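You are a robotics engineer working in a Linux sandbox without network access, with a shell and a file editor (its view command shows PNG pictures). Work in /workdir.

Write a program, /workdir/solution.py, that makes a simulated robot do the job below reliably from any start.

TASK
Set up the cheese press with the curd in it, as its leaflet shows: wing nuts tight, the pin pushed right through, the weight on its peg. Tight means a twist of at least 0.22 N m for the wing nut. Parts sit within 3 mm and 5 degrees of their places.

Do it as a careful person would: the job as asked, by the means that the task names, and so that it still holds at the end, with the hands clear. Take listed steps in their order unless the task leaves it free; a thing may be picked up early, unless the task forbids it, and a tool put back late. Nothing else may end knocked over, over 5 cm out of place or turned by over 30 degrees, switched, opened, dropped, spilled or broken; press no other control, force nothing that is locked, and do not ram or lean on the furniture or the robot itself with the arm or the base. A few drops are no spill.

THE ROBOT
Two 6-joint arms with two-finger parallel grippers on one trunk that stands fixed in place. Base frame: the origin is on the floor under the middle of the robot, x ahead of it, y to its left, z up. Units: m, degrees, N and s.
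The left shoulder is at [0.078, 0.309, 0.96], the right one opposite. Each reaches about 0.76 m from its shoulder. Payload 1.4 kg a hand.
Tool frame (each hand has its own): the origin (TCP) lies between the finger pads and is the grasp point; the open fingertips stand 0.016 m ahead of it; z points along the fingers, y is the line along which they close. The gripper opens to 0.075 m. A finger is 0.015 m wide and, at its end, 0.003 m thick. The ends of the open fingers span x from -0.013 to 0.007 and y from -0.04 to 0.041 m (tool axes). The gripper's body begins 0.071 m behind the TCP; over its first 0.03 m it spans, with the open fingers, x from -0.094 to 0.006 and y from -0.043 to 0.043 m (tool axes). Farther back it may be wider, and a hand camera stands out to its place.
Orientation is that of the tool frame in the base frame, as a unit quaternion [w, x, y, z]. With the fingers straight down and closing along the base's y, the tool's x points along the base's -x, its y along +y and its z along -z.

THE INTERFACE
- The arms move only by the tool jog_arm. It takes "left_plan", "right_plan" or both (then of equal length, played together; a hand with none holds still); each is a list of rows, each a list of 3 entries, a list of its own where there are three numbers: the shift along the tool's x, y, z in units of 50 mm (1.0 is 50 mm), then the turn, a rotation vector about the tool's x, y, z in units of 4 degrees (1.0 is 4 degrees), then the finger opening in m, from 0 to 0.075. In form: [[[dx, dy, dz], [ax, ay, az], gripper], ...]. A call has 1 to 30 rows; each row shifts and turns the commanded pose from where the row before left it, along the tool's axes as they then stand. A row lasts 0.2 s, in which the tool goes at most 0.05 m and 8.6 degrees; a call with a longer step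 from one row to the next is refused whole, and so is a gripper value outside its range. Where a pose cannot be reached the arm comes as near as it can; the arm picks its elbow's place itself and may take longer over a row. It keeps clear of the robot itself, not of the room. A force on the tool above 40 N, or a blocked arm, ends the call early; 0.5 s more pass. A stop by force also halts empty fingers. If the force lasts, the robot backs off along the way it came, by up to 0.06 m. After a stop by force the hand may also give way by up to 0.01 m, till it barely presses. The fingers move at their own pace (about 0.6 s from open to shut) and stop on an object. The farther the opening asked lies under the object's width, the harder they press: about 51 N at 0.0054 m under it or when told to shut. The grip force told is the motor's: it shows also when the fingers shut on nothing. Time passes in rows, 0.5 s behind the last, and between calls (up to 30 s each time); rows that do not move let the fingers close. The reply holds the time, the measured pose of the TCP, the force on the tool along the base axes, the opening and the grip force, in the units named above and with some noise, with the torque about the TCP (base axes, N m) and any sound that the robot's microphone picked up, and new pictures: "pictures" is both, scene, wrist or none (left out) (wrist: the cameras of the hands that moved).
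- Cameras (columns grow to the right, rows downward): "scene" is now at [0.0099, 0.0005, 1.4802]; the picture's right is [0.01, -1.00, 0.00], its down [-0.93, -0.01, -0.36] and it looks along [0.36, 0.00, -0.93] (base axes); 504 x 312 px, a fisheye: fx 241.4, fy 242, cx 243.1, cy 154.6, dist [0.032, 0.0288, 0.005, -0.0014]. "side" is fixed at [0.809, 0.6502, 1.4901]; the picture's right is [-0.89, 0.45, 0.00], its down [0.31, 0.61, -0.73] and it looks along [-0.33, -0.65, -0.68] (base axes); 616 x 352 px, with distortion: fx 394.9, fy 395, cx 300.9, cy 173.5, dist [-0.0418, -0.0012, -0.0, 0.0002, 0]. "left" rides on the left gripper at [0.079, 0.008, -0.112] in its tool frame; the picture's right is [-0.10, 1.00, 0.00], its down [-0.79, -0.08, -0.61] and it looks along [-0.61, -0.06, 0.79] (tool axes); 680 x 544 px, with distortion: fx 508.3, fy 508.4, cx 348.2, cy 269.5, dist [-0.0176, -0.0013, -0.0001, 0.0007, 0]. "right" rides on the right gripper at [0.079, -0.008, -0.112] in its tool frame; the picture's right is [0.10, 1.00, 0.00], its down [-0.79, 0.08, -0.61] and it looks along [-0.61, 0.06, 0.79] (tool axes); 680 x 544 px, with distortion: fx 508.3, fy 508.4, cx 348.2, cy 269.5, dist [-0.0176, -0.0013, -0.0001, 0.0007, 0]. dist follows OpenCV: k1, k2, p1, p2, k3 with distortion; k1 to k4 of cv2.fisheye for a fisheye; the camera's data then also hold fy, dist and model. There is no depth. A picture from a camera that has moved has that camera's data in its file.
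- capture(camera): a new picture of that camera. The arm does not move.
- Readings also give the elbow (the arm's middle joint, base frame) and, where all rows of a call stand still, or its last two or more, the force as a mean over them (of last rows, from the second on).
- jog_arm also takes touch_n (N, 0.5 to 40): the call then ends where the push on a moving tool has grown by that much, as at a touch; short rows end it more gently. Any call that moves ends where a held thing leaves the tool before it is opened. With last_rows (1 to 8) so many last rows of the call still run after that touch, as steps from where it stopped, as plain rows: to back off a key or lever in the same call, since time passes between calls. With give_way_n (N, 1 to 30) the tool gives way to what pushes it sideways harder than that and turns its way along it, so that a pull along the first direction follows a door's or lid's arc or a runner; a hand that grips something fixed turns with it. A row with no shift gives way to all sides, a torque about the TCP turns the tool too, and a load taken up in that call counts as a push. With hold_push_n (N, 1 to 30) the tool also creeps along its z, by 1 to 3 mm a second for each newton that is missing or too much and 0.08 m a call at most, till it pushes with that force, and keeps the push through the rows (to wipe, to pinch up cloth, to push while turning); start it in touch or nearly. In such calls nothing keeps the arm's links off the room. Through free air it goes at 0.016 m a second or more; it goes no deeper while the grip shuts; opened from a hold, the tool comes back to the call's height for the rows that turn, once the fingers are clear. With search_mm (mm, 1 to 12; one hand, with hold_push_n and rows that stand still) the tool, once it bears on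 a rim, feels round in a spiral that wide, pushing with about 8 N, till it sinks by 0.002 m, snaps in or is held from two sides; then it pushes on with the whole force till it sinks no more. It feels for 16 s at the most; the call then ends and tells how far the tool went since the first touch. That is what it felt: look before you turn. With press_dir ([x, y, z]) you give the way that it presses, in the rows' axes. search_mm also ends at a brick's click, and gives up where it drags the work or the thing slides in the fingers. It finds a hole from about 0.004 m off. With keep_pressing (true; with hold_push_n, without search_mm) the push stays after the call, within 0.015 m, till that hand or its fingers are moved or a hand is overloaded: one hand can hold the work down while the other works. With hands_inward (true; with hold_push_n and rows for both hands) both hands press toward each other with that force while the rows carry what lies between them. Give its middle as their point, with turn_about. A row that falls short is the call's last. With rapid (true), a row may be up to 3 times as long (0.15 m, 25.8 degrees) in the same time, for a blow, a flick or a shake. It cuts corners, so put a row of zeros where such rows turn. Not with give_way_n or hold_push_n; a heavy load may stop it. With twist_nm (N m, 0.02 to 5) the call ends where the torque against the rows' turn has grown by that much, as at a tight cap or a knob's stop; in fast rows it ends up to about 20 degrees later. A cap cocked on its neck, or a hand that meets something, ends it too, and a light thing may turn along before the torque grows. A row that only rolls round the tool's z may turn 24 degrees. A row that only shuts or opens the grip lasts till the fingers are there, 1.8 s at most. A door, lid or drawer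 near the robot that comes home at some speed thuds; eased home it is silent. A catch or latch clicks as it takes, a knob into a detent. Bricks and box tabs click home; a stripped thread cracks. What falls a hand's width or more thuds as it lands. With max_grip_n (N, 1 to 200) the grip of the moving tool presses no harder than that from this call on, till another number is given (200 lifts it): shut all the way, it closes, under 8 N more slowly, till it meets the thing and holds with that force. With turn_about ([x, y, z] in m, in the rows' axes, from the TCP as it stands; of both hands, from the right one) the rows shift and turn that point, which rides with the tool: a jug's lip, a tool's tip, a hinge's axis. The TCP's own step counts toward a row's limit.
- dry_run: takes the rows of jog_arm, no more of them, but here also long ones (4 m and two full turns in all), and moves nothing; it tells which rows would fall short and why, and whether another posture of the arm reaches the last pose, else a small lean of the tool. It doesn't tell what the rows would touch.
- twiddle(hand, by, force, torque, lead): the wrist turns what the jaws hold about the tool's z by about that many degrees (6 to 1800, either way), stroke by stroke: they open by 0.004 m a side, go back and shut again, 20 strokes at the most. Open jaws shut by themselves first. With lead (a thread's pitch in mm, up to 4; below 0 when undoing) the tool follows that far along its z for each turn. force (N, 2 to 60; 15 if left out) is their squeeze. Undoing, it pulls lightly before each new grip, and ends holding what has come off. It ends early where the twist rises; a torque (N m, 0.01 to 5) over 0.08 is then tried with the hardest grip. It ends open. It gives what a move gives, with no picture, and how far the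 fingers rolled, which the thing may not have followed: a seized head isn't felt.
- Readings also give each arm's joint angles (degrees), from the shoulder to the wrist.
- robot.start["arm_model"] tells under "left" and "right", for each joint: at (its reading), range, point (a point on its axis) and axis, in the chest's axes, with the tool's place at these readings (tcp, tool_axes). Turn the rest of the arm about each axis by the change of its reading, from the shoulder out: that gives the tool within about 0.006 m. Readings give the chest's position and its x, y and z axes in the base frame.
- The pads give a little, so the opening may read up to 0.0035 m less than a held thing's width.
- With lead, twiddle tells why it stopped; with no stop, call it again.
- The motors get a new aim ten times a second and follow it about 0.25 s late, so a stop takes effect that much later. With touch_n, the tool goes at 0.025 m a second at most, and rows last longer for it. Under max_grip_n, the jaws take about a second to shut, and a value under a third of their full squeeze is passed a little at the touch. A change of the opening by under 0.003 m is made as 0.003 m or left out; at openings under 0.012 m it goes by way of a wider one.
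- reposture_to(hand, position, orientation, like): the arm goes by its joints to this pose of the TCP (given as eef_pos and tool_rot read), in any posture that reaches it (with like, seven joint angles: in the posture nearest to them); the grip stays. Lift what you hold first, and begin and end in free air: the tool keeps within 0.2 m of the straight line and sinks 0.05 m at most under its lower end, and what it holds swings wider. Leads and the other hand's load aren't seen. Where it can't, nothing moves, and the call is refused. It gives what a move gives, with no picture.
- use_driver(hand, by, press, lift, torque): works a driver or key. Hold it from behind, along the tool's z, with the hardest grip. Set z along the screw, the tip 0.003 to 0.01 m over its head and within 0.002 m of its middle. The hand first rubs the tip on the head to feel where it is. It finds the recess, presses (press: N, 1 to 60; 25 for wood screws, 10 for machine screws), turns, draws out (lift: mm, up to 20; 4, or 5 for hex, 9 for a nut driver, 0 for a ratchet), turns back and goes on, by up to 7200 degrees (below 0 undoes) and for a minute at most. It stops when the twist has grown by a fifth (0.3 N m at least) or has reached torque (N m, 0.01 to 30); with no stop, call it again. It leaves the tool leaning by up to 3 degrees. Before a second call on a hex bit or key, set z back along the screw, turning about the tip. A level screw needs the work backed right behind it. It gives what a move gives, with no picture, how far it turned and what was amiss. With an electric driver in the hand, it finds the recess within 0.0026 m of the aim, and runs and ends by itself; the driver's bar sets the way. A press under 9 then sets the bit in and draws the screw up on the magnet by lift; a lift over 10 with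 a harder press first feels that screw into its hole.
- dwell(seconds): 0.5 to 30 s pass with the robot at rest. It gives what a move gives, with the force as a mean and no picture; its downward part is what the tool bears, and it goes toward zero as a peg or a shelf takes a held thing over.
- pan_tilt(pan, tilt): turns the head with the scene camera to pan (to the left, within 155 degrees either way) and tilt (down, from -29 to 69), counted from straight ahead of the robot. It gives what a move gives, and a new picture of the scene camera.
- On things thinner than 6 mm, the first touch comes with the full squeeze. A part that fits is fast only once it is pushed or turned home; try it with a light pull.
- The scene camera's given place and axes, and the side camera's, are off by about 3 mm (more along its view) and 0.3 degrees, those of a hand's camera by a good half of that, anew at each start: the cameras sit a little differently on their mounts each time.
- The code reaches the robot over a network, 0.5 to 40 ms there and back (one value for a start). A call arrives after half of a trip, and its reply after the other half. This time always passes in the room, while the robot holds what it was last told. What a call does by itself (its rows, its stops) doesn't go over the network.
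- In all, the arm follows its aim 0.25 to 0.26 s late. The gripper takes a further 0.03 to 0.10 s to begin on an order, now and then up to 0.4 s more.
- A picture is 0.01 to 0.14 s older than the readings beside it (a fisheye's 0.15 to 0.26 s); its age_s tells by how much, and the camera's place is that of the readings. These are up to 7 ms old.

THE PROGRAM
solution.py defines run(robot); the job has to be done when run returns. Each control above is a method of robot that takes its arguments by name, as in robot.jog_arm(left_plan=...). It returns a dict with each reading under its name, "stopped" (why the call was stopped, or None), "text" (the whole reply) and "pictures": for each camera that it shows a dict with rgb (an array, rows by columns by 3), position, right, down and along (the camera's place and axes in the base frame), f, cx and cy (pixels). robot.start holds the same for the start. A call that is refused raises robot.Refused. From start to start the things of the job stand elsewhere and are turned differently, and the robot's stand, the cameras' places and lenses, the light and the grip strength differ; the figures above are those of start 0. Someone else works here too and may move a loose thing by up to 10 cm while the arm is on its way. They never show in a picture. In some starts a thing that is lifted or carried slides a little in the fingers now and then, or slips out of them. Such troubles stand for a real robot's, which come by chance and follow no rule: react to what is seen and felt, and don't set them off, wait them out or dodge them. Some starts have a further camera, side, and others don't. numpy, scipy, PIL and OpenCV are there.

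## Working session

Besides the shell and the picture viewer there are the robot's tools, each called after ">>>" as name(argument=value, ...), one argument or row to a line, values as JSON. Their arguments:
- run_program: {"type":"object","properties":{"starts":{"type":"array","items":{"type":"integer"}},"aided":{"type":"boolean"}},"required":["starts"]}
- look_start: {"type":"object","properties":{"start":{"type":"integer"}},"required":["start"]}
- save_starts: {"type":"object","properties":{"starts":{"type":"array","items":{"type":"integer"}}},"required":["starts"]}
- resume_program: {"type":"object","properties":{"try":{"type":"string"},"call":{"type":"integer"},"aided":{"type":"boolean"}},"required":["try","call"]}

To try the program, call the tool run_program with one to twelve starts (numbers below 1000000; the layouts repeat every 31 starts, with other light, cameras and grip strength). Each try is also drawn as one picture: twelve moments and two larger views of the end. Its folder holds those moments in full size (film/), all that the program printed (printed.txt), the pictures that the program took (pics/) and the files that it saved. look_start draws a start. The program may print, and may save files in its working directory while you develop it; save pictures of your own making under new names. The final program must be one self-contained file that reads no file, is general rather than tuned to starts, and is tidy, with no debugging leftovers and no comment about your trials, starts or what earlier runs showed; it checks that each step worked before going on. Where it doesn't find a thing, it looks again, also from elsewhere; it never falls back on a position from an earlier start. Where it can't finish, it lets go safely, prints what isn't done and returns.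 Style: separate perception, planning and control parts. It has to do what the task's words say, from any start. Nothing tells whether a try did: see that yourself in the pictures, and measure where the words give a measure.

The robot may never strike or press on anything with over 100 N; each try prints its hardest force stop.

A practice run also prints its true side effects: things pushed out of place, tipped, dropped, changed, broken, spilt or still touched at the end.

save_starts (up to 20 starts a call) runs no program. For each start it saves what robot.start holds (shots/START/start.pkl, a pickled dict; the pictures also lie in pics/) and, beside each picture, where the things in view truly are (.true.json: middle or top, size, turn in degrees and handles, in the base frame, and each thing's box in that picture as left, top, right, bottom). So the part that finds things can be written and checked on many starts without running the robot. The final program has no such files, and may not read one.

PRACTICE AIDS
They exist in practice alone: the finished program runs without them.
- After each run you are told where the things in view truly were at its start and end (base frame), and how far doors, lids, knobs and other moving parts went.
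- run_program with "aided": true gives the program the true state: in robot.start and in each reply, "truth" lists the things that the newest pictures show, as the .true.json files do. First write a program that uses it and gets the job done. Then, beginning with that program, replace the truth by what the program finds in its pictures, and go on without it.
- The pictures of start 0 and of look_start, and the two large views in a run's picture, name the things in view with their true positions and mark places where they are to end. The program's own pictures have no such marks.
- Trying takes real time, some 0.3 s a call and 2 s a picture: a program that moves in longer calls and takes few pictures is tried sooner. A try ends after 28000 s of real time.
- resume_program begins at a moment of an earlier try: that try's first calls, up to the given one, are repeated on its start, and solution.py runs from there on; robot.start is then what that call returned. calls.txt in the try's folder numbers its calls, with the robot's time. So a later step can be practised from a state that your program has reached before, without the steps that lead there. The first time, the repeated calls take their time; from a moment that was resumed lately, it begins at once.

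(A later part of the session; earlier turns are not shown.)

```bash
cd /workdir; ls; wc -l src/*; cat src/90_job.py
```

```text
__pycache__
build.sh
ck
dev
lg
pics
pl
runs
shots
solution.py
src
start0
tmp
   287 src/00_head.py
   116 src/10_parts.py
    98 src/15_chain.py
   156 src/20_frames.py
   274 src/22_view.py
   304 src/24_search.py
   199 src/26_scene.py
   180 src/50_space.py
   491 src/52_moves.py
   295 src/70_rig.py
   412 src/80_hands.py
   162 src/90_job.py
  2974 total


# ======================================================================================
# The job
# ======================================================================================

class Job:
    """The leaflet's steps, each checked and tried again if it goes wrong."""

    TRIES = 5
    HEAD_TURNS = ((0, 62), (8, 55), (-8, 68))

    def __init__(self, robot):
        self.hands, self.seats = Hands(robot), seats()
        self.rig, self.scene = self.hands.rig, self.hands.scene
        self.done = self.mishaps = 0

    def steps(self):
        """Pairs of a step's name and of what does it."""
        steps = [("finding the parts", self.survey), ("clearing the base", self.clear_base),
                 ("bringing the base within reach", self.bring_base)]
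        for seat in self.seats:
            steps.append((f"fitting the {seat.kind}", functools.partial(self.install, seat)))
            if seat.kind == "nut":
                steps.append(("tightening the nut", functools.partial(self.tighten, seat)))
        return steps + [("taking the hands clear", self.hands.park)]

    def attempt(self, name, step):
        for _ in range(self.TRIES):
            try:
                step()
                return True
            except (Trouble, ValueError) as trouble:
                print(f"While {name}: {trouble}.")
                self.mishaps += 1
                self.recover()
        return False

    def recover(self):
        """Empties and parks the hands, and finds the press again."""
        for _ in range(3):
            try:
                self.hands.disengage()
                if self.done:
                    self.find_base()
                for hand, arm in self.hands.arms.items():
                    if self.scene.held(hand):
                        self.hands.unload(arm)
                return self.hands.park()
            except (Trouble, ValueError) as trouble:
                print(f"While clearing up: {trouble}.")

    # ---- Finding things ----

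    def survey(self):
        hands, scene = self.hands, self.scene
        scene.unseen_height = 0.16
        hands.park()
        head_view = self.rig.look_from_head(*self.HEAD_TURNS[self.mishaps % 3])
        scene.learn_table(head_view)
        scene.learn_things(head_view, hands.look_round(8))
        if not scene.all("base"):
            raise Trouble("the base is not to be seen")
        scene.unseen_height = 0
        for thing in scene.things:
            thing.recentre()

    def review(self):
        """Looks over the whole table again, for what has been missed, moved or dropped."""
        self.hands.park()
        self.scene.unseen_height = 0.12
        try:
            views = self.hands.look_round(7)
        finally:
            self.scene.unseen_height = 0
        self.scene.review(views)

    def find(self, kind, place):
        """The loose part of a kind that lies nearest to a place, seen from close by."""
        for _ in range(3):
            for thing in sorted(set(self.scene.all(kind)) & set(self.scene.loose()), key=lambda t: norm(t.middle() - place)):
                if self.hands.inspect(thing, 0.04) or self.hands.inspect(thing, 0.14):
                    return thing
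                self.scene.things.remove(thing)
            self.review()
        raise Trouble(f"the {kind} is not to be seen")

    def find_base(self):
        base, = self.scene.all("base")
        if not any(self.hands.inspect(base, radius) for radius in (0.06, 0.15, 0.15)):
            raise Trouble("the base is not to be seen")

    # ---- The steps ----

    def clear_base(self):
        """Puts aside what lies on the base."""
        for kind, place in [(thing.kind, thing.middle()) for thing in self.scene.on_base()]:
            thing = self.find(kind, place)
            mover = Mover(self.scene, self.hands.parked(), thing)
            stage = mover.staging()
            take, = mover.takes(thing.pose()[None], stage)
            if take.hand and thing in self.scene.on_base():
                if not self.hands.pick(thing, take):
                    raise Trouble(f"the {kind} has been moved")
                self.hands.put_down(self.hands.arms[take.hand], stage)

    def bring_base(self):
        base, = self.scene.all("base")
        drag = Drag(self.scene, base)
        for _ in range(6):
            for rod, way, after in drag.plan(self.scene.loose()):
                take = drag.grasp(self.hands.parked(), rod, way, after)
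                if take.hand:
                    break
            else:
                return
            self.hands.drag(base, take, way, after)
            self.hands.park()
            self.find_base()

    def fetch(self, seat):
        """Takes a part in a way in which it reaches its seat; tells the arm that holds it."""
        hands, scene = self.hands, self.scene
        host = scene.all(seat.host)[0]
        place = carry(host.pose(), seat.pose[:3, 3])
        for _ in range(6):
            thing = self.find(seat.kind, place)
            take, goal = Mover(scene, hands.parked(), thing).plan(goal_of(seat, host.pose()))
            if hands.pick(thing, take):
                if goal.exact:
                    return hands.arms[take.hand]
                hands.put_down(hands.arms[take.hand], goal)
            place = thing.middle()
        raise Trouble(f"the {seat.kind} cannot be brought to its place")

    def install(self, seat):
        hands, (base,) = self.hands, self.scene.all("base")
        base.assume(levelled(base.pose()), STANDING)
        arm = self.fetch(seat)
        thing = self.scene.held(arm.hand)
        hands.present(arm, seat)
        (hands.insert_pin if seat.kind == "pin" else hands.insert)(arm)
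        hands.leave(arm)
        seat.thing = thing

    def tighten(self, seat):
        turning = Turning(self.scene, self.hands.parked(), seat)
        for _ in range(60):
            if self.hands.screw(seat.thing, *turning.take(seat.thing)):
                return
        raise Trouble("the nut does not get tight")


def run(robot):
    job = Job(robot)
    steps = job.steps()
    while job.done < len(steps) and job.attempt(*steps[job.done]):
        job.done += 1
    if job.done < len(steps):
        print("Not done: " + ", ".join(name for name, _ in steps[job.done:]) + ".")
    else:
        print("The press is set up.")
```

```bash
cd /workdir; cat src/80_hands.py
```

```text
class Hands:
    """What the two hands can do with the things of a scene."""

    PARK = np.array([-22, 4, 98, 75, 90, 0]) * DEG

    def __init__(self, robot):
        self.rig, self.docking = Rig(robot), None
        self.arms = self.rig.arms
        self.scene = Scene({hand: arm.limb for hand, arm in self.arms.items()})

    def space(self, arm, **options):
        return Space(self.scene, arm.hand, self.rig.postures(), **options)

    def partner(self, arm):
        return self.arms[other_than(arm.hand)]

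    def move(self, arm, joints, close=()):
        """Goes round what is in the way."""
        probes, ends, detours = hand_probes(arm.opening or arm.gap, self.scene.held(arm.hand)), (arm.joints(), joints), []
        space = self.space(arm, close=[*close, *self.nearby(arm, probes)])
        for _ in range(3):
            if stops := space.route(*ends, probes, detours=detours):
                return self.rig.travel(arm, stops)
            detours = [stop for end in ends for stop in space.detours(end, probes)]
        raise Trouble(f"the {arm.hand} arm finds no free way")

    def nearby(self, arm, probes):
        points = carry(arm.tool(), probes)
        return [thing for thing in self.scene.things if thing.parent not in HANDS
                and thing.shape.distance(carry(inverse(thing.pose()), points)).min() < 0.01]

    def park(self, *arms):
        for arm in arms or self.arms.values():
            if effort(arm.joints(), self.PARK) > 0.15:
                self.move(arm, self.PARK)

    def parked(self):
        """The postures of the arms when they are out of each other's way."""
        return {hand: Posture(arm.limb, self.PARK, 0, WIDE_OPEN) for hand, arm in self.arms.items()}

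    # ---- Looking ----

    def look_round(self, count):
        """Pictures of the whole table from both hands, taken from above whatever may stand on it."""
        scene, views = self.scene, []
        cells = np.pad(scene.cells(0.03), ((0, 0), (0, 1)), constant_values=TABLE_TOP + 0.02)
        middle = np.mean([board.middle()[1] for board in scene.all("board")])
        for hand, arm in self.arms.items():
            arm.opening = WIDE_OPEN
            own = cells[((cells[:, 1] - middle) * arm.limb.side > -0.12) & (cells[:, 0] < 0.77)]
            for joints in survey_postures(self.space(arm), self.rig.lenses[hand], own, arm.joints(), count, scene.rng):
                with contextlib.suppress(Trouble):
                    self.move(arm, joints)
                    views.append(self.rig.look(hand))
            self.park(arm)
        return views

    def watch(self, arm, points, eyes, distances, later=(), screens=()):
        """Takes the hand's camera to where it shows the points, across the way in which the eyes look."""
        probes = hand_probes(WIDE_OPEN)
        if self.space(arm).room(arm.joints()[None], probes)[0] < 0.02:
            self.park(arm)
        arm.opening, screens = WIDE_OPEN, [*screens, *self.partner(arm).posture.bodies()]
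        for joints in viewpoints(self.space(arm, later=later), self.rig.lenses[arm.hand], points, screens, eyes,
                                 self.scene.rng, distances)[:10]:
            if self.space(arm).route(arm.joints(), joints, probes, [0.018]):
                try:
                    self.move(arm, joints)
                    return True
                except Trouble:
                    self.park(arm)
        return False

    def inspect(self, thing, radius):
        """Looks for a thing from two or three sides, within a radius of where it was."""
        middle, views = thing.middle(), []
        arm = min(self.arms.values(), key=lambda arm: (bool(self.scene.held(arm.hand)), norm(arm.chain.foot - middle)))
        self.park(self.partner(arm))
        points = np.vstack([carry(thing.pose(), at_most(thing.shape.sparse, 24)[0]),
                            middle + grid(*[both(radius / 2)] * 2, [0])])
        screens = [(t.shape, t.pose(self.rig.postures())) for t in self.scene.things
                   if t is not thing and t.kind != "board"]
        far = 0.2 + 0.6 * (radius + thing.shape.reach)
        for count in range(3):
            if self.watch(arm, points, [view.pose()[:3, 3] for view in views], (far, far + 0.1), screens=screens):
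                views.append(self.rig.look(arm.hand))
            if count and views and self.scene.locate(thing, views, radius):
                return True
        return False

    # ---- Taking and letting go ----

    def track(self, arm, thing):
        """Looks at a thing in front of the hand; False if it is no longer there."""
        views = [self.rig.look(arm.hand)]
        if thing.parent:
            self.scene.catch(*self.scene.all("base"), views, self.scene.press())
        return self.scene.catch(thing, views) > 0.33

    def reach_for(self, arm, thing, take):
        """Brings the open fingers round a thing; False if it is no longer where it was."""
        def tool():
            return thing.pose() @ take.take

        def miss(short):
            return norm(carry(arm.tool(), stroke.focus) - carry(stroke.before(tool(), short), stroke.focus))

        if not self.scene.held(other_than(arm.hand)):
            self.park(self.partner(arm))
        arm.opening = take.pinch.opening
        self.move(arm, arm.reaching(tool() @ shift(-Z * BACK)), [thing])
        if not self.track(arm, thing):
            return False
        thing.recentre()
        stroke = Stroke(arm.chain, tool(), tool()[:3, 2], grid([0], both(arm.opening / 2), [FINGERTIP]), 0.028)
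        for allowed in np.linspace(2, 4, 8) * MM:
            self.rig.stroke(arm, stroke, tool(), stroke.length)
            if not self.track(arm, thing):
                return False
            if miss(stroke.length) < allowed + MM:
                self.rig.stroke(arm, stroke, tool())
                arrived = miss(0) < allowed
                if not self.track(arm, thing) or miss(0) < allowed + arrived * take.pinch.width / 15:
                    return True
                self.rig.glide(arm, stroke.before(tool(), BACK))
        raise Trouble(f"the fingers do not get round the {thing.kind}")

    def holds(self, arm):
        """Whether the hand's camera shows its part between the fingers."""
        thing = self.scene.held(arm.hand)
        return self.scene.catch(thing, [self.rig.look(arm.hand)], [thing]) > 0.25

    def pick(self, thing, take):
        """Takes a thing and lifts it; False if it is no longer where it was."""
        arm = self.arms[take.hand]
        self.scene.failed_takes.append(thing.pose() @ take.take)
        there = self.reach_for(arm, thing, take)
        if there:
            tool, lying = arm.tool(), thing.pose()
            self.rig.grip(arm, 0, SQUEEZE.get(thing.kind, 25))
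            take.attach(thing, tool, arm.gap)
            arm.burden = BURDEN.get(thing.kind, 0)
            self.rig.advance(arm, Z * BACK, 0.008)
            if not self.holds(arm):
                self.rig.glide(arm, shift(Z * 0.002) @ tool)
                thing.assume(lying, FREE)
                self.let_go(arm)
                raise Trouble(f"the {thing.kind} is not in the hand as it should be")
        self.scene.failed_takes.pop()
        return there

    def let_go(self, arm):
        """Eases the grip, opens the fingers a little and draws them back."""
        width, arm.burden = arm.gap, 0
        self.rig.relax(arm)
        for spare in (0.003, 0.006, 0.009, 0.016) if width > 0.04 else (0.016,):
            self.rig.grip(arm, min(WIDE_OPEN, width + spare))
        self.rig.advance(arm, -0.035 * arm.tool()[:3, 2], 0.007)

    def put_down(self, arm, stage):
        thing = self.scene.held(arm.hand)
        costs = stage.table(self.space(arm, close=self.scene.press()), inverse(thing.local())[None], arm.gap)[0]
        if costs.min() == np.inf:
            raise Trouble(f"the {thing.kind} cannot be put down as it is held")
        pose = stage.poses[np.argmin(costs)]
        tool = shift(-Z * 0.002) @ pose @ inverse(thing.local())
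        self.move(arm, arm.reaching(shift(Z * 0.032) @ tool), [thing])
        stroke = Stroke(arm.chain, tool, -Z, carry(thing.local(), thing.shape.middle)[None], 0.016)
        self.rig.stroke(arm, stroke, tool, stroke.length)
        self.scene.follow([self.rig.look(arm.hand)], [thing])
        self.rig.stroke(arm, stroke, shift(-Z * 0.002) @ pose @ inverse(thing.local()))
        thing.assume(pose, FREE)
        self.let_go(arm)

    def drag(self, base, take, way, after):
        """Pulls the base by a rod, unless it is no longer where it was."""
        arm = self.arms[take.hand]
        if not self.reach_for(arm, base, take):
            return
        self.rig.grip(arm, 0, SQUEEZE["base"])
        last = shift(way) @ arm.tool()
        path = arm.line(arm.tool(), last, 0.008)
        extras = [arm.exerting(joints, 5 * unit(way), arm.chain.tool(joints)[:3, 3]) for joints in path]
        self.rig.send({arm: arm.glide_rows(path, extras) + arm.still(1)}, may_stop=True)
        base.assume(levelled(shift((arm.tool() - last)[:3, 3]) @ after), LEVEL)
        self.let_go(arm)

    # ---- Fitting parts ----

    def present(self, arm, seat):
        """Brings the held part in front of its seat."""
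        scene = self.scene
        self.docking = docking = Docking(self.space(arm, close=scene.press()), scene.held(arm.hand),
                                         scene.all(seat.host)[0], seat, arm.gap)
        self.move(arm, arm.reaching(docking.tool(seat.depth + 0.02)), scene.press())
        if not self.holds(arm):
            raise Trouble(f"the {docking.thing.kind} has slipped")
        self.rig.glide(arm, docking.tool(seat.depth + 0.015))
        self.attend(arm)

    def attend(self, arm):
        """Brings the other hand's camera to where it sees the part meet its fit."""
        scene, docking, postures, watcher = self.scene, self.docking, self.rig.postures(), self.partner(arm)
        last = docking.tool(docking.drop)
        later = np.nan_to_num(arm.chain.solve(np.array([last, last @ shift(-Z * 0.035)])))
        screens = [(t.shape, t.pose(postures)) for t in scene.press() + [docking.thing]]
        eyes = [arm.limb.camera.pose(postures)[:3, 3]]
        for last_try in (False, False, True):
            watching = self.watch(watcher, docking.sights(scene.press()), eyes, (0.22, 0.48), later, screens)
            docking.eyes = HANDS if watching else [arm.hand]
            with contextlib.suppress(() if last_try else Trouble):
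                return self.measure(14)
            eyes.append(watcher.limb.camera.pose(self.rig.postures())[:3, 3])

    def measure(self, reach=8):
        """Looks how the held part stands to its seat."""
        scene, thing, (base,) = self.scene, self.docking.thing, self.scene.all("base")
        views, things = [self.rig.look(hand) for hand in self.docking.eyes], scene.press() + [thing]
        scene.follow(views, [base, thing], things, (reach, reach // 2))
        for doubted, least in ((base, 0.5), (thing, 0.22)):
            if scene.catch(doubted, views, things) < least:
                raise Trouble(f"the {doubted.kind} is not where it should be")
        scene.follow(views, things, things, (3, 3))
        return self.docking.errors(self.rig.postures())

    def enter(self, arm):
        """Lines the part up in front of its fit and makes the stroke that brings it in."""
        def tool():
            return shift(docking.trim) @ docking.tool(max(seat.depth - seat.entry, docking.drop - 0.5 * MM))

        docking, seat = self.docking, self.docking.seat
        stroke = Stroke(arm.chain, tool(), -docking.way(), carry(docking.thing.local(), seat.foci), seat.entry + 0.011)
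        self.rig.stroke(arm, stroke, tool(), seat.entry + 0.011)
        self.measure()
        for allowed in np.linspace(1, 1.8, 4) * MM + norm(docking.trim):
            self.rig.stroke(arm, stroke, tool(), seat.entry + 0.007)
            if self.measure()[1] < allowed:
                break
        self.rig.stroke(arm, stroke, tool())
        if seat.push:
            self.rig.scrub(arm, tool(), stroke.focus, stroke.way, seat.push)

    def sink(self, arm):
        """Works the part along its fit for as long as it goes, only a little at a time till it is surely in."""
        docking, depth = self.docking, self.docking.seat.depth
        last, (lift, aside, _) = depth + 0.5 * MM, self.measure()
        while docking.drop + 0.0015 < lift < last - MM and aside < 0.003:
            bite, size = (0.06, 1) if lift < depth - 0.004 else (0.007, 0.8)
            self.rig.ease(arm, docking.tool(lift), docking.tool(max(docking.drop - 0.003, lift - bite)), 0.003, size)
            last, (lift, aside, _) = lift, self.measure()
        return lift, aside

    def insert(self, arm):
        """Brings the part in, as far as it is to go before it is let go."""
        depth, end = self.docking.seat.depth, self.docking.drop
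        for allowed in np.linspace(1.8, 3, 8) * MM:
            self.enter(arm)
            lift, aside = self.sink(arm)
            if lift < end + np.clip((depth - end) / 5, 0.002, 0.006) and aside < allowed:
                return
            self.docking.missed(self.rig.postures(), self.scene.rng)
            self.back_out(arm)
        raise Trouble(f"the {self.docking.thing.kind} does not go into its place")

    def back_out(self, arm):
        docking, depth = self.docking, self.docking.seat.depth
        if docking.thing.kind == "pin" and docking.errors(self.rig.postures())[0] < depth - 0.003:
            self.wriggle(arm, depth)
        lift, aside, _ = docking.errors(self.rig.postures())
        if lift < depth + 0.01 and aside < 0.02:
            self.rig.advance(arm, docking.way() * (depth + 0.012 - lift))

    def leave(self, arm):
        """Lets go of a part in its seat, and looks whether it stays there."""
        docking, self.docking = self.docking, None
        docking.settle(self.rig.postures())
        try:
            self.let_go(arm)
        except Trouble:
            self.park(self.partner(arm), arm)
        if not self.scene.confirm(docking.thing, [self.rig.look(hand) for hand in docking.eyes]):
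            raise Trouble(f"the {docking.thing.kind} does not sit well")

    # ---- The pin ----

    def wriggle_rows(self, arm, push):
        lift = self.docking.errors(self.rig.postures())[0]
        return arm.wriggle_rows(self.docking.tool(lift), self.docking.pose(lift)[:3, 3], -push * self.docking.way())

    def wriggle(self, arm, end):
        """Twists the pin along its tight fit to a lift, or as far as it goes; a plain push would shove the press.

        Tells the lift, which is infinite if the pin is not in its hole.
        """
        lift, aside, _ = self.measure()
        sense, lifts = np.sign(lift - end), []
        while sense * (lift - end) > 0 and aside < 0.0025 and (len(lifts) < 3 or sense * (lifts[-3] - lift) > MM):
            lifts.append(lift)
            self.rig.send({arm: self.wriggle_rows(arm, sense * PIN_PUSH)})
            lift, aside, _ = self.measure()
        self.rig.relax(arm)
        return lift if aside < 0.0025 else np.inf

    def start_pin(self, arm):
        """Brings the pin through the first cheek of the fork, up to the lever."""
        for _ in range(8):
            self.enter(arm)
            if self.wriggle(arm, AT_LEVER) < self.docking.seat.depth - 0.004:
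                return
            self.docking.missed(self.rig.postures(), self.scene.rng)
            self.back_out(arm)
        raise Trouble("the pin does not find the hole in the fork")

    def thread_lever(self, arm):
        """The other hand holds the lever level, and shifts it to and fro till the pin finds its hole."""
        def level(shifts):
            lowered = shift(np.outer(shifts, X) - Z * MM) @ turn(-Y * 1.2 * DEG, seat.foci[0])
            return bridge.pose() @ seat.pose @ lowered @ inverse(lever.local())

        helper, (lever,), bridge = self.partner(arm), self.scene.all("lever"), self.docking.host
        seat = next(seat for seat in seats() if seat.kind == "lever")
        take = Levelling(self.scene, self.rig.postures(), helper.hand).best(arm.joints())
        if not self.reach_for(helper, lever, take):
            raise Trouble("the lever is not in its fork")
        try:
            self.rig.grip(helper, 0, 10)
            lever.assume(inverse(helper.tool()) @ lever.pose(), spread_of(0.6, 0.3), helper.hand, seat.foci[0])
            self.scene.follow([self.rig.look(helper.hand)], [lever])
            for sweep in np.minimum(np.arange(7) * 0.75, 3) * MM:
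                self.rig.settle(helper, level([0])[0])
                centres = helper.centres(level(sweep * np.sin(np.linspace(0, 2 * np.pi, 24))))
                self.rig.send({arm: self.wriggle_rows(arm, PIN_PUSH), helper: helper.hum_rows(centres, 0.9)})
                if self.measure()[0] < IN_LEVER:
                    break
        finally:
            threaded = self.docking.errors(self.rig.postures())[0] < IN_LEVER
            lever.assume(seat.pose if threaded else seat.tipping @ seat.pose, PINNED if threaded else seat.spread,
                         bridge, seat.foci[0])
            self.let_go(helper)

    def insert_pin(self, arm):
        """Works the pin through the fork and the lever till its head meets the fork."""
        pin = self.docking.thing
        pin.assume(pin.local(), spread_of(0.7, 0.6), arm.hand, pin.pivot)
        self.start_pin(arm)
        lift = AT_LEVER
        for _ in range(4):
            if lift > IN_LEVER:
                with contextlib.suppress(Trouble):
                    self.thread_lever(arm)
                self.attend(arm)
            lift = self.wriggle(arm, -MM)
            if lift < 0.0025:
                return
        raise Trouble("the pin does not go right through")

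    # ---- The wing nuts ----

    def screw(self, nut, take, angle):
        """One stroke on a nut; True once it is down on the bridge and tight."""
        arm, rig = self.arms[take.hand], self.rig
        if not self.reach_for(arm, nut, take):
            raise Trouble("the nut is not on its rod")
        rig.grip(arm, 0, 20)
        if arm.gap < take.pinch.width - 0.006:
            self.let_go(arm)
            return False
        start, gap, axis = arm.tool(), thread_left(nut), pose_of(nut.parent.pose()[:3, :3], nut.pose()[:3, 3])
        tight = rig.wind(arm, axis, angle, (7.4 if gap > LAST_TURN else 3.5) * DEG, 0.2) and gap < 2 * LAST_TURN
        if tight:
            rig.grip(arm, 0, 200)
            rig.relax(arm)
            tight = rig.wind(arm, axis, 18 * DEG, 0.8 * DEG, FIRM_TWIST)
        turned = -rotation_vector(arm.tool() @ inverse(start))[2]
        turned = (turned + np.pi / 2) % (2 * np.pi) - np.pi / 2
        nut.assume(nut.local() @ shift(-Z * turned * PITCH * MM / (2 * np.pi)) @ turn(-Z * turned), ON_THREAD, nut.parent)
        self.scene.follow([rig.look(arm.hand)], [nut.parent, nut])
        self.let_go(arm)
        return tight

    # ---- After a mishap ----

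    def disengage(self):
        """Takes the hands away from whatever they touch; a part that is still held stays in its hand."""
        for arm in sorted(self.arms.values(), key=lambda arm: bool(self.scene.held(arm.hand))):
            thing = self.scene.held(arm.hand)
            with contextlib.suppress(Trouble):
                if thing and not self.holds(arm) and arm.gap < 0.003:
                    self.scene.things.remove(thing)
                    self.let_go(arm)
                elif thing and self.docking:
                    self.docking.eyes = [arm.hand]
                    self.back_out(arm)
                elif not thing and not arm.opening:
                    self.let_go(arm)
            with contextlib.suppress(Trouble):
                self.park(arm)
        self.docking = None
        self.park()

    def unload(self, arm):
        """Puts the held part on a free place: as it should stand if that can be done, else as it is held."""
        thing = self.scene.held(arm.hand)
        mover = Mover(self.scene, self.rig.postures(), thing)
        try:
            self.put_down(arm, mover.staging())
        except Trouble:
            if not thing.parent:
                raise
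            self.put_down(arm, mover.as_held())
```

```bash
cd /workdir; cat src/70_rig.py; cat src/26_scene.py
```

```text
# ======================================================================================
# Control
# ======================================================================================

class Friction:
    """By how much each joint's command has to pass its aim: a droop, and a lead the way it is heading."""

    def __init__(self):
        self.value = np.array([[0, -0.2, -0.2, 0, 0, 0], [0.43, 1.1, 1.05, 0.8, 0.82, 0.88]]).T * DEG
        self.doubt = np.tile(np.diag([0.3, 0.2]) ** 2, (6, 1, 1))

    def wander(self, share):
        self.doubt += min(share, 1) * np.diag([0.2, 0.07]) ** 2

    def learn(self, heading, lag, noise):
        """Takes in what the joints lag behind after a move, or after a hum without heading; noise is in degrees."""
        self.wander(0.08)
        rows = np.c_[np.abs(heading) if heading.any() else np.ones(6), heading]
        spread = (self.doubt @ rows[..., None])[..., 0]
        gain = spread / (np.sum(spread * rows, axis=1) + noise ** 2)[:, None]
        self.value += gain * np.clip(lag, -1.5 * DEG, 1.5 * DEG)[:, None]
        self.doubt -= gain[:, :, None] * spread[:, None]

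    def droop(self):
        return self.value[:, 0]

    def lead(self):
        return self.value[:, 1].clip(0.15 * DEG, 2.2 * DEG)


class Stroke:
    """The last stretch to a pose of the tool.

    Friction lets a joint that hardly moves stop anywhere. So the hand turns a little while its foci
    go straight along the way: then every joint keeps moving, and the stroke ends alike each time.
    """

    LEAST = np.array([0.6, 1.4, 1.4, 1.1, 1.1, 1.1]) * DEG
    TURNS = grid(*[np.linspace(-4, 4, 13) * DEG] * 3)

    def __init__(self, chain, tool, way, foci, length):
        self.way, self.focus, self.length, self.turn = way, foci.mean(axis=0), length, self.TURNS
        last, first, farthest = (chain.solve(self.before(tool, length * count)) for count in range(3))
        aside = norm(np.cross(np.cross(self.TURNS[:, None], spin(tool, foci - self.focus)), way)).max(axis=1)
        moves = np.minimum(np.abs(last - first), np.sign(last - first) * (first - farthest))
        costs = (np.sum(np.clip(1 - moves / self.LEAST, 0, 1.3) ** 2, axis=1) + (aside / 0.003) ** 2
                 + (norm(self.TURNS) / (14 * DEG)) ** 2 + 9 * (chain.spare(farthest) < 2 * DEG))
        self.turn = self.TURNS[np.argmin(np.nan_to_num(costs, nan=np.inf))]

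    def before(self, tool, distance):
        """The tool's pose that far before the end."""
        return shift(-self.way * distance) @ turn(-self.turn * distance / self.length, carry(tool, self.focus)) @ tool


class Arm:
    """Turns wanted joint angles into rows.

    Friction keeps each joint behind its command, so the command leads by that much. A hum shakes the
    joints free of it, which lets a part find its own way along a fit.
    """

    STIFFNESS = np.array([80, 80, 80, 10, 10, 10.0])
    HUM = np.array([2.7, 2.4, -2.2, -2.7, 2.8, 2.7])

    def __init__(self, start, hand):
        self.hand, self.limb, self.friction = hand, Limb(start, hand), Friction()
        self.chain, self.reckoned = self.limb.chain, self.limb.reckoned
        self.heading, self.play = np.zeros(6), np.zeros(6)
        self.opening, self.burden, self.posture = WIDE_OPEN, 0, None
        self.note(start)
        self.rest_command()

    def note(self, reading):
        read = self.reckoned.solve(read_tool(reading, self.hand))
        told = np.array(reading[self.hand + "_joint angles"])[Chain.JOINTS] * DEG
        read = read if np.abs(read - told).max() < DEG else told
        last, self.gap = self.posture, reading[self.hand + "_finger_gap"]
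        self.posture = Posture(self.limb, read, self.play, self.gap)
        if last:
            self.posture.error.value = last.error.value * np.exp(-effort(last.read, read) / 1.5)
            self.friction.wander(effort(last.read, read))

    def rest_command(self):
        """After a stop the robot's command is where the arm stands."""
        self.command = self.posture.read.copy()
        self.command_pose = self.reckoned.tool(self.command)

    def joints(self):
        return self.posture.joints()

    def tool(self):
        return self.posture.pose()

    def reaching(self, tools):
        joints = self.chain.solve(tools)
        if np.min(self.chain.spare(joints)) < -2 * DEG:
            raise Trouble(f"the {self.hand} arm does not reach")
        return joints

    def as_far_as(self, tools, spare):
        """Postures for a run of poses, up to the first that leaves the joints less than this to spare."""
        path = self.chain.solve(tools)
        return path[np.logical_and.accumulate(self.chain.spare(path) > spare)]

    def line(self, first, last, step):
        """Postures a step apart on the hand's straight way from one pose to another."""
        length = max(norm((last - first)[:3, 3]), 0.1 * norm(rotation_vector(last @ inverse(first))))
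        return self.reaching(between(first, last, np.linspace(0, 1, int(length / step) + 2)[1:]))

    def exerting(self, joints, force, at, torque=(0, 0, 0)):
        """The extra lead with which the arm exerts a force at a point, and a torque."""
        return self.chain.screws(joints).T @ np.r_[force, np.cross(at, force) + torque] / self.STIFFNESS

    def command_for(self, joints, heading):
        """The command that brings the joints to these true angles, each heading this way or standing."""
        self.heading, self.play = heading, np.where(heading, heading, self.play)
        self.aim = joints - self.limb.bend(joints - self.joints() + self.posture.read, self.play) - self.posture.error.value
        return (self.aim + self.friction.droop() + self.friction.lead() * heading
                + self.exerting(joints, Z * self.burden, self.chain.tool(joints)[:3, 3]))

    def rows_to(self, command, least=1):
        """Rows from the present command to a new one."""
        command, count = command.clip(*(self.chain.limits + [0.01, -0.01]).T), least
        while True:
            poses = self.reckoned.tool(np.linspace(self.command, command, count + 1))
            poses[0] = self.command_pose
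            steps = inverse(poses[:-1]) @ poses[1:]
            shifts, turns = steps[:, :3, 3], rotation_vector(steps)
            size = max(norm(shifts).max() / 0.048, norm(turns).max() / (8.3 * DEG))
            if size <= 1:
                break
            count = max(count + 1, int(count * size))
        self.command, self.command_pose = command, poses[-1]
        return [[(s / 0.05).tolist(), (t / (4 * DEG)).tolist(), self.opening] for s, t in zip(shifts, turns)]

    def glide_rows(self, path, extras=None):
        """Rows through true joint angles; extras are added to the lead."""
        rows, reached = [], self.joints()
        for joints, extra in zip(path, np.zeros(len(path)) if extras is None else extras):
            moving = np.abs(joints - reached) > 0.08 * DEG
            rows += self.rows_to(self.command_for(joints, np.sign(joints - reached) * moving) + extra)
            reached = np.where(moving, joints, reached)
        return rows + self.still(1)

    def stroke_rows(self, first, last):
        """Rows that bring the joints to rest at one posture and then, all together, to another."""
        heading = np.sign(last - first)
        rows = self.glide_rows([first]) + self.rows_to(self.command_for(first, heading))
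        return rows + self.rows_to(self.command_for(last, heading), 3) + self.still(2)

    def centres(self, tools):
        """The commands about which the arm hums to be at these poses."""
        self.play = np.zeros(6)
        return np.array([self.command_for(joints, np.zeros(6)) for joints in self.reaching(tools)])

    def hum_rows(self, centres, size, to_come=0):
        """Rows that shake about each command in turn; that fades unless there are more beats to come."""
        beats = to_come + np.arange(len(centres))[::-1]
        shakes = np.outer(np.minimum(size, 0.45 + 0.11 * beats) * (-1) ** beats, self.HUM * self.friction.lead())
        return [row for command in (*(centres + shakes), centres[-1]) for row in self.rows_to(command)]

    def wriggle_rows(self, tool, centre, force):
        """Rows that keep up a force at a point while the hand twists to and fro about the force's line."""
        angles = 15 * DEG * np.tile([0.5, 1, 0.5, 0, -0.5, -1, -0.5, 0], 3)
        path = self.reaching(turn(unit(force) * angles[:, None], centre) @ tool)
        return self.glide_rows(path, [self.exerting(joints, force, centre) for joints in path])

    def scrub_rows(self, joints, heading, focus, way, push, sideways):
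        """Rows that keep pushing along the way while a sideways force of these sizes goes round."""
        across = unit(np.cross(way, Z if abs(way[2]) < 0.7 else X))
        forces = push * way + sideways[:, None] * (rotation(way * np.arange(len(sideways))[:, None] * 60 * DEG) @ across)
        command = self.command_for(joints, heading * [0, 1, 1, 0, 0, 0])
        return [row for force in forces for row in self.rows_to(command + self.exerting(joints, force, focus))]

    def learn(self, noise):
        """To be called after a move through free air."""
        self.friction.learn(self.heading, self.aim - self.posture.read, noise)

    def still(self, count):
        return [[[0, 0, 0], [0, 0, 0], self.opening]] * count


class Rig:
    """The robot's calls, with the latest readings kept in the arms."""

    def __init__(self, robot):
        self.robot, self.reading = robot, robot.start
        self.arms = {hand: Arm(robot.start, hand) for hand in HANDS}
        self.lenses = {hand: Lens(robot.start["pictures"][hand]) for hand in HANDS}

    def postures(self):
        return {hand: arm.posture for hand, arm in self.arms.items()}

    def note(self, reading):
        self.reading = reading
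        for arm in self.arms.values():
            arm.note(reading)

    def send(self, plans, may_stop=False, **options):
        """Plays the rows of one arm, or of both together; tells why the robot ended them early, if it did."""
        count = max(map(len, plans.values()))
        plans = {arm: rows + arm.still(count - len(rows)) for arm, rows in plans.items()}
        for first in range(0, count, 30):
            call = {arm.hand + "_plan": rows[first:first + 30] for arm, rows in plans.items()}
            try:
                self.note(self.robot.jog_arm(**call, pictures="none", **options))
                reason = self.reading["stopped"] or "out of reach" in self.reading["text"] and "out of reach"
            except self.robot.Refused as refusal:
                reason = str(refusal)
            if reason:
                for arm in plans:
                    self.rest(arm)
                if not may_stop:
                    raise Trouble(f"a move was stopped: {reason}")
                return reason
        return ""

    def rest(self, arm):
        """After a stop: makes the pose in which the arm stands the one that further rows start from."""
        arm.rest_command()
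        x, y, z, w = Rotation.from_matrix(arm.command_pose[:3, :3]).as_quat()
        with contextlib.suppress(self.robot.Refused):
            self.note(self.robot.reposture_to(hand=arm.hand, position=arm.command_pose[:3, 3].tolist(),
                                              orientation=[w, x, y, z], like=np.insert(arm.command / DEG, 2, 0).tolist()))

    def ease(self, arm, first, last, step=0.003, size=1.0):
        """A straight move that gives way to a light touch."""
        shares = np.r_[np.linspace(0, 1, len(arm.line(first, last, step)) + 1)[1:], np.ones(7)]
        centres = arm.centres(between(first, last, shares))
        for beats in np.array_split(np.arange(len(shares)), 1 + (len(shares) - 1) // 28):
            self.send({arm: arm.hum_rows(centres[beats], size, len(shares) - 1 - beats[-1])})

    def settle(self, arm, tool):
        """A short and exact move through free air."""
        for _ in range(3):
            self.ease(arm, arm.tool(), tool, 0.003, 1.2)
            arm.learn(0.15)
            if norm((arm.tool() - tool)[:3, 3]) < MM:
                break

    def travel(self, arm, stops):
        """A long move through free air, which slows down at its end."""
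        last = stops[-2] if len(stops) > 1 else arm.joints()
        ease = min(0.5, 0.04 / (effort(last, stops[-1]) + 1e-9))
        self.send({arm: arm.glide_rows([*stops[:-1], stops[-1] + (last - stops[-1]) * ease, stops[-1]])})
        arm.learn(0.5)

    def glide(self, arm, tool, step=0.008):
        """A straight move of the hand."""
        self.send({arm: arm.glide_rows(arm.line(arm.tool(), tool, step)) + arm.still(1)})

    def advance(self, arm, vector, step=0.005):
        """Shifts the hand by a vector, or as much of it as the arm reaches."""
        tools = shift(np.linspace(0, vector, int(norm(vector) / step) + 2)[1:]) @ arm.tool()
        self.send({arm: arm.glide_rows(arm.as_far_as(tools, -2 * DEG)) + arm.still(1)})

    def stroke(self, arm, stroke, tool, short=0):
        """Makes the stroke to a pose, or rehearses it in free air, ending this far short of the pose."""
        ends = arm.reaching(np.array([stroke.before(tool, short + stroke.length), stroke.before(tool, short)]))
        self.send({arm: arm.stroke_rows(*ends)})
        if short:
            arm.learn(0.1)

    def scrub(self, arm, tool, focus, way, push):
        """Rubs a part round on the rim that it has met, so that it slips into the fit."""
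        self.send({arm: arm.scrub_rows(arm.reaching(tool), arm.heading, carry(tool, focus), way, push,
                                      np.linspace(0.9, 1.3, 12))})

    def wind(self, arm, axis, angle, step, twist):
        """Turns the hand clockwise about an axis, following a thread; True if it meets this twist on the way."""
        centre, way = axis[:3, 3], -axis[:3, 2]
        turns = way * np.linspace(0, angle, int(angle / step) + 2)[1:, None]
        path = arm.as_far_as(shift(turns * PITCH * MM / (2 * np.pi)) @ turn(turns, centre) @ arm.tool(), 2 * DEG)
        rows = arm.glide_rows(path, [arm.exerting(joints, way, centre) for joints in path])
        return "torque" in self.send({arm: rows}, may_stop=True, twist_nm=twist)

    def grip(self, arm, opening, force=None):
        arm.opening = opening
        self.send({arm: arm.still(3)}, **({"max_grip_n": force} if force else {}))

    def relax(self, arm):
        """Stops pressing on what the hand touches."""
        self.send({arm: arm.rows_to(arm.command_for(arm.joints(), np.zeros(6)))})

    def look(self, hand):
        picture = self.robot.capture(camera=hand)["pictures"][hand]
        return View(picture, self.arms[hand].limb.camera, self.postures())

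    def look_from_head(self, pan, tilt):
        self.note(self.robot.pan_tilt(pan=pan, tilt=tilt))
        self.note(self.robot.dwell(seconds=0.5))
        picture = self.robot.capture(camera="scene")["pictures"]["scene"]
        return View(picture, Frame(read_camera(picture), spread_of(4, 0.35)), self.postures())


class Scene:
    """What is known of the table and of the things on it."""

    def __init__(self, limbs):
        self.limbs, self.things, self.wood, self.failed_takes = limbs, [], {}, []
        self.rng, self.table = np.random.default_rng(0), Table()
        self.unseen_height = 0

    def all(self, kind):
        return [thing for thing in self.things if thing.kind == kind]

    def held(self, hand):
        return next((thing for thing in self.things if thing.parent == hand), None)

    def loose(self):
        """The things that lie about: not in a hand and not in the press."""
        return [thing for thing in self.things if thing.parent is None and thing.kind != "base"]

    def press(self):
        return [thing for thing in self.things if isinstance(thing.parent, Thing) or thing.kind == "base"]

    def on_base(self):
        """The loose parts that lie on the base or lean on it."""
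        base, = self.all("base")
        deck = box(both(148), both(63), (DECK - 2, ROD_TOP))
        return [thing for thing in self.loose() if thing.kind not in FLAT
                and deck.distance(carry(inverse(base.pose()) @ thing.pose(), thing.shape.points)).min() < 0]

    def ground(self, places):
        """The height of the table, or of the board or the base on it."""
        heights = np.full(len(places), TABLE_TOP)
        for thing in self.all("board") + self.all("base"):
            slab = thing.shape.solids[0]
            under = slab.distance(carry(inverse(thing.pose()), np.c_[places, heights * 0 + TABLE_TOP + 0.007])) < 0
            heights[under] = TABLE_TOP + slab.corners[:, 2].max()
        return heights

    def room_distance(self, points, nearer=1):
        """How far the points are from the wall, the trunk, the leaflets and, so many times over, the table."""
        top = nearer * (points[..., 2] - TABLE_TOP - self.unseen_height)
        top = np.maximum(top, self.table.near - 0.01 - points[..., 0])
        gaps = np.minimum(top, points[..., 1] - self.table.right)
        near = points[..., 0] < 0.28
        for solid in TRUNK if near.any() else ():
            gaps[near] = np.minimum(gaps[near], solid.distance(points[near]))
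        for pose in self.table.leaflets:
            gaps = np.minimum(gaps, LEAFLET.distance(carry(inverse(pose), points)))
        return gaps

    def cells(self, step):
        """Places on the table in front of the leaflets."""
        table = self.table
        places = grid(np.arange(table.near - 0.01, 0.82, step), np.arange(table.right + 0.005, table.left, step))
        behind = [carry(inverse(pose), np.c_[places, np.zeros(len(places))]) for pose in table.leaflets]
        return places[np.all([(p[:, 0] < -0.005) | (np.abs(p[:, 1]) > 0.23) for p in behind], axis=0)]

    def sheets(self, views, whole=False):
        """What the views show of the table top, or all that they show."""
        for camera in {view.camera.parent for view in views} - set(self.wood):
            self.wood[camera] = wood_tint([view for view in views if view.camera.parent == camera])
        floor = None if whole else np.pad(self.cells(0.005), ((0, 0), (0, 1)), constant_values=TABLE_TOP)
        sheets = [Sheet(view, self.wood[view.camera.parent], floor) for view in views]
        for sheet, thing in itertools.product(sheets, self.things):
            if thing.kind != "board":
                sheet.explain(thing)
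        return sheets

    def learn_table(self, view):
        """From the head's picture: the table and its two boards."""
        sheet, = self.sheets([view], whole=True)
        self.table.learn(sheet, self.rng)
        self.things = []
        search = Search(self, [sheet], self.cells(Search.CELL))
        for _ in range(2):
            board, fit = search.find("board")
            if fit < 0.3:
                raise Trouble("the boards are not to be seen")
            self.things.append(board)
            sheet.explain(board)

    def learn_things(self, head_view, views):
        """From the hands' pictures: how the arms truly stand, and where the parts are."""
        for limb in self.limbs.values():
            own = self.sheets([view for view in views if view.camera is limb.camera], whole=True)
            calibrate(limb, own, self.things, self.rng)
            self.tie([sheet.view for sheet in own], [], (12, 8))
        self.tie(views + [head_view], self.things, (6, 4))
        for kinds, shown, least in ((["base"], views + [head_view], 0.3), (COUNTS, views, 0.5), (COUNTS, views, 0.3)):
            self.search(shown, kinds, least)
            self.tie(views + [head_view], self.things, (5, 3))

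    def review(self, views):
        """Forgets the loose parts that the views do not bear out, and looks for all that is missing."""
        self.follow(views, [], reaches=(8, 5))
        self.tie(views, self.loose() + self.all("base"), (6, 4, 3))
        self.things = [thing for thing in self.things
                       if thing not in self.loose() or thing.kind == "board" or self.fit(thing, views) > 0.3]
        self.search(views, COUNTS, 0.3)
        for thing in self.loose():
            thing.recentre()

    def search(self, views, kinds, poorest):
        """Adds what is still missing of these kinds, as far as it shows; the clear finds come first."""
        sheets = self.sheets(views)
        search = Search(self, sheets, self.cells(Search.CELL))
        for least in (0.5, poorest):
            for kind in kinds:
                while len(self.all(kind)) < COUNTS[kind]:
                    thing, fit = search.find(kind)
                    if fit < least:
                        break
                    self.things.append(thing)
                    for sheet in sheets:
                        sheet.explain(thing)

    def tie(self, views, free, reaches):
        """Fits the arms' errors, and the places of the free things, to many views at once."""
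        hands = {view.camera.parent for view in views} & set(HANDS)
        errors = [error for hand in sorted(hands) for error in self.limbs[hand].errors()]
        errors += [view.postures[view.camera.parent].error if view.camera.parent else view.camera.error
                   for view in views]
        adjust(views, self.things, errors + [thing.error for thing in free], self.things, reaches)

    def follow(self, views, free, seen=None, reaches=(8, 4, 3)):
        """Fits the free things, and the arms as they stood, to pictures from close by."""
        postures = [view.postures[frame.parent] for view in views for frame in (view.camera, *free)
                    if frame.parent in HANDS]
        adjust(views, seen or self.things, [frame.error for frame in dict.fromkeys(postures + free)], self.things,
               reaches)

    def catch(self, thing, views, seen=None):
        """Fits a thing that may be well off its guess, and tells its fit; a far leap has to fit clearly better."""
        def fit_from(start, reaches):
            errors.set(start)
            self.follow(views, [thing], seen, reaches)
            tried.extend([start, errors.values()])
            matches, leap = matches_of(views, group, self.things, 3), norm(off_by(errors.values(), tried[0]))
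            return support(matches) - leap * (0.008 + 0.5 / (extent(matches) + 1)), support(matches), leap, tried[-1]

        def off_by(values, others):
            return (values - others)[..., :6] / spread

        hands = {frame.parent for frame in (thing, *(view.camera for view in views))}
        errors = Errors([thing.error] + [views[-1].postures[hand].error for hand in HANDS if hand in hands])
        group, spread, tried = self.group(thing), thing.error.spread, []
        score, fit, leap, best = fit_from(errors.values(), (8, 4, 3))
        thing.error.spread = 4 * spread
        for count, enough in enumerate(np.linspace(0.68 if thing.kind == "base" else 0.76, 0.52, 14)):
            if fit < enough:
                errors.set(best)
                thing.error.value = thing.error.value + 2 * spread * self.rng.normal(size=6) * (count % 3 > 0)
                for start in leaps(matches_of(views, group, self.things, 50), errors, self.rng, score - 0.08):
                    if norm(off_by(np.array(tried), start)).min() > 0.7 and (found := fit_from(start, (6, 3)))[0] > score + 0.03:
                        score, fit, leap, best = found
        errors.set(best)
        thing.error.spread = spread
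        if leap > 2:
            thing.recentre()
        self.follow(views, [thing], seen, [3])
        return self.fit(thing, views)

    def group(self, thing):
        """The base stands for the whole press."""
        return self.press() if thing.kind == "base" else [thing]

    def fit(self, thing, views):
        """The share of the thing's edges that the views bear out."""
        return support(matches_of(views, self.group(thing), self.things, 3))

    def confirm(self, thing, views):
        """Whether a part sits in the press as is assumed; if it does not, it counts as loose again."""
        self.follow(views, [*self.all("base"), thing], self.press())
        seated, fit = (thing.local(), thing.error.spread, thing.parent, thing.pivot), self.fit(thing, views)
        shown = extent(matches_of(views, [thing], self.things, 3))
        middle, axis = thing.middle(), thing.pose()[:3, 2]
        thing.assume(thing.local(), spread_of([2, 2, 4], 3), thing.parent)
        best = self.catch(thing, views, self.press())
        elsewhere = norm(thing.middle() - middle) > 0.0035 or angle_between(thing.pose()[:3, 2], axis) > 5 * DEG
        if elsewhere and best > max(fit + 0.2, 0.5) or shown > 40 and (fit if elsewhere else best) < 0.22:
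            thing.assume(thing.pose(), LOCATED)
            return False
        thing.assume(*seated)
        return True

    def locate(self, thing, views, radius):
        """Looks for a thing within a radius of where it was; False if it is not there."""
        self.things.remove(thing)
        self.follow(views, [])
        cells = self.cells(Search.CELL)
        search = Search(self, self.sheets(views), cells[norm(cells - thing.middle()[:2]) < radius])
        found, fit = max(search.best_of(thing.kind, [thing.pose()]), search.find(thing.kind), key=lambda f: f[1])
        self.things.append(thing)
        if fit > 0.4:
            thing.assume(found.pose(), found.error.spread / 2)
            self.follow(views, [thing], reaches=(4, 3))
            thing.assume(thing.pose(), LEVEL if thing.kind in FLAT else LOCATED)
        return fit > 0.4
```

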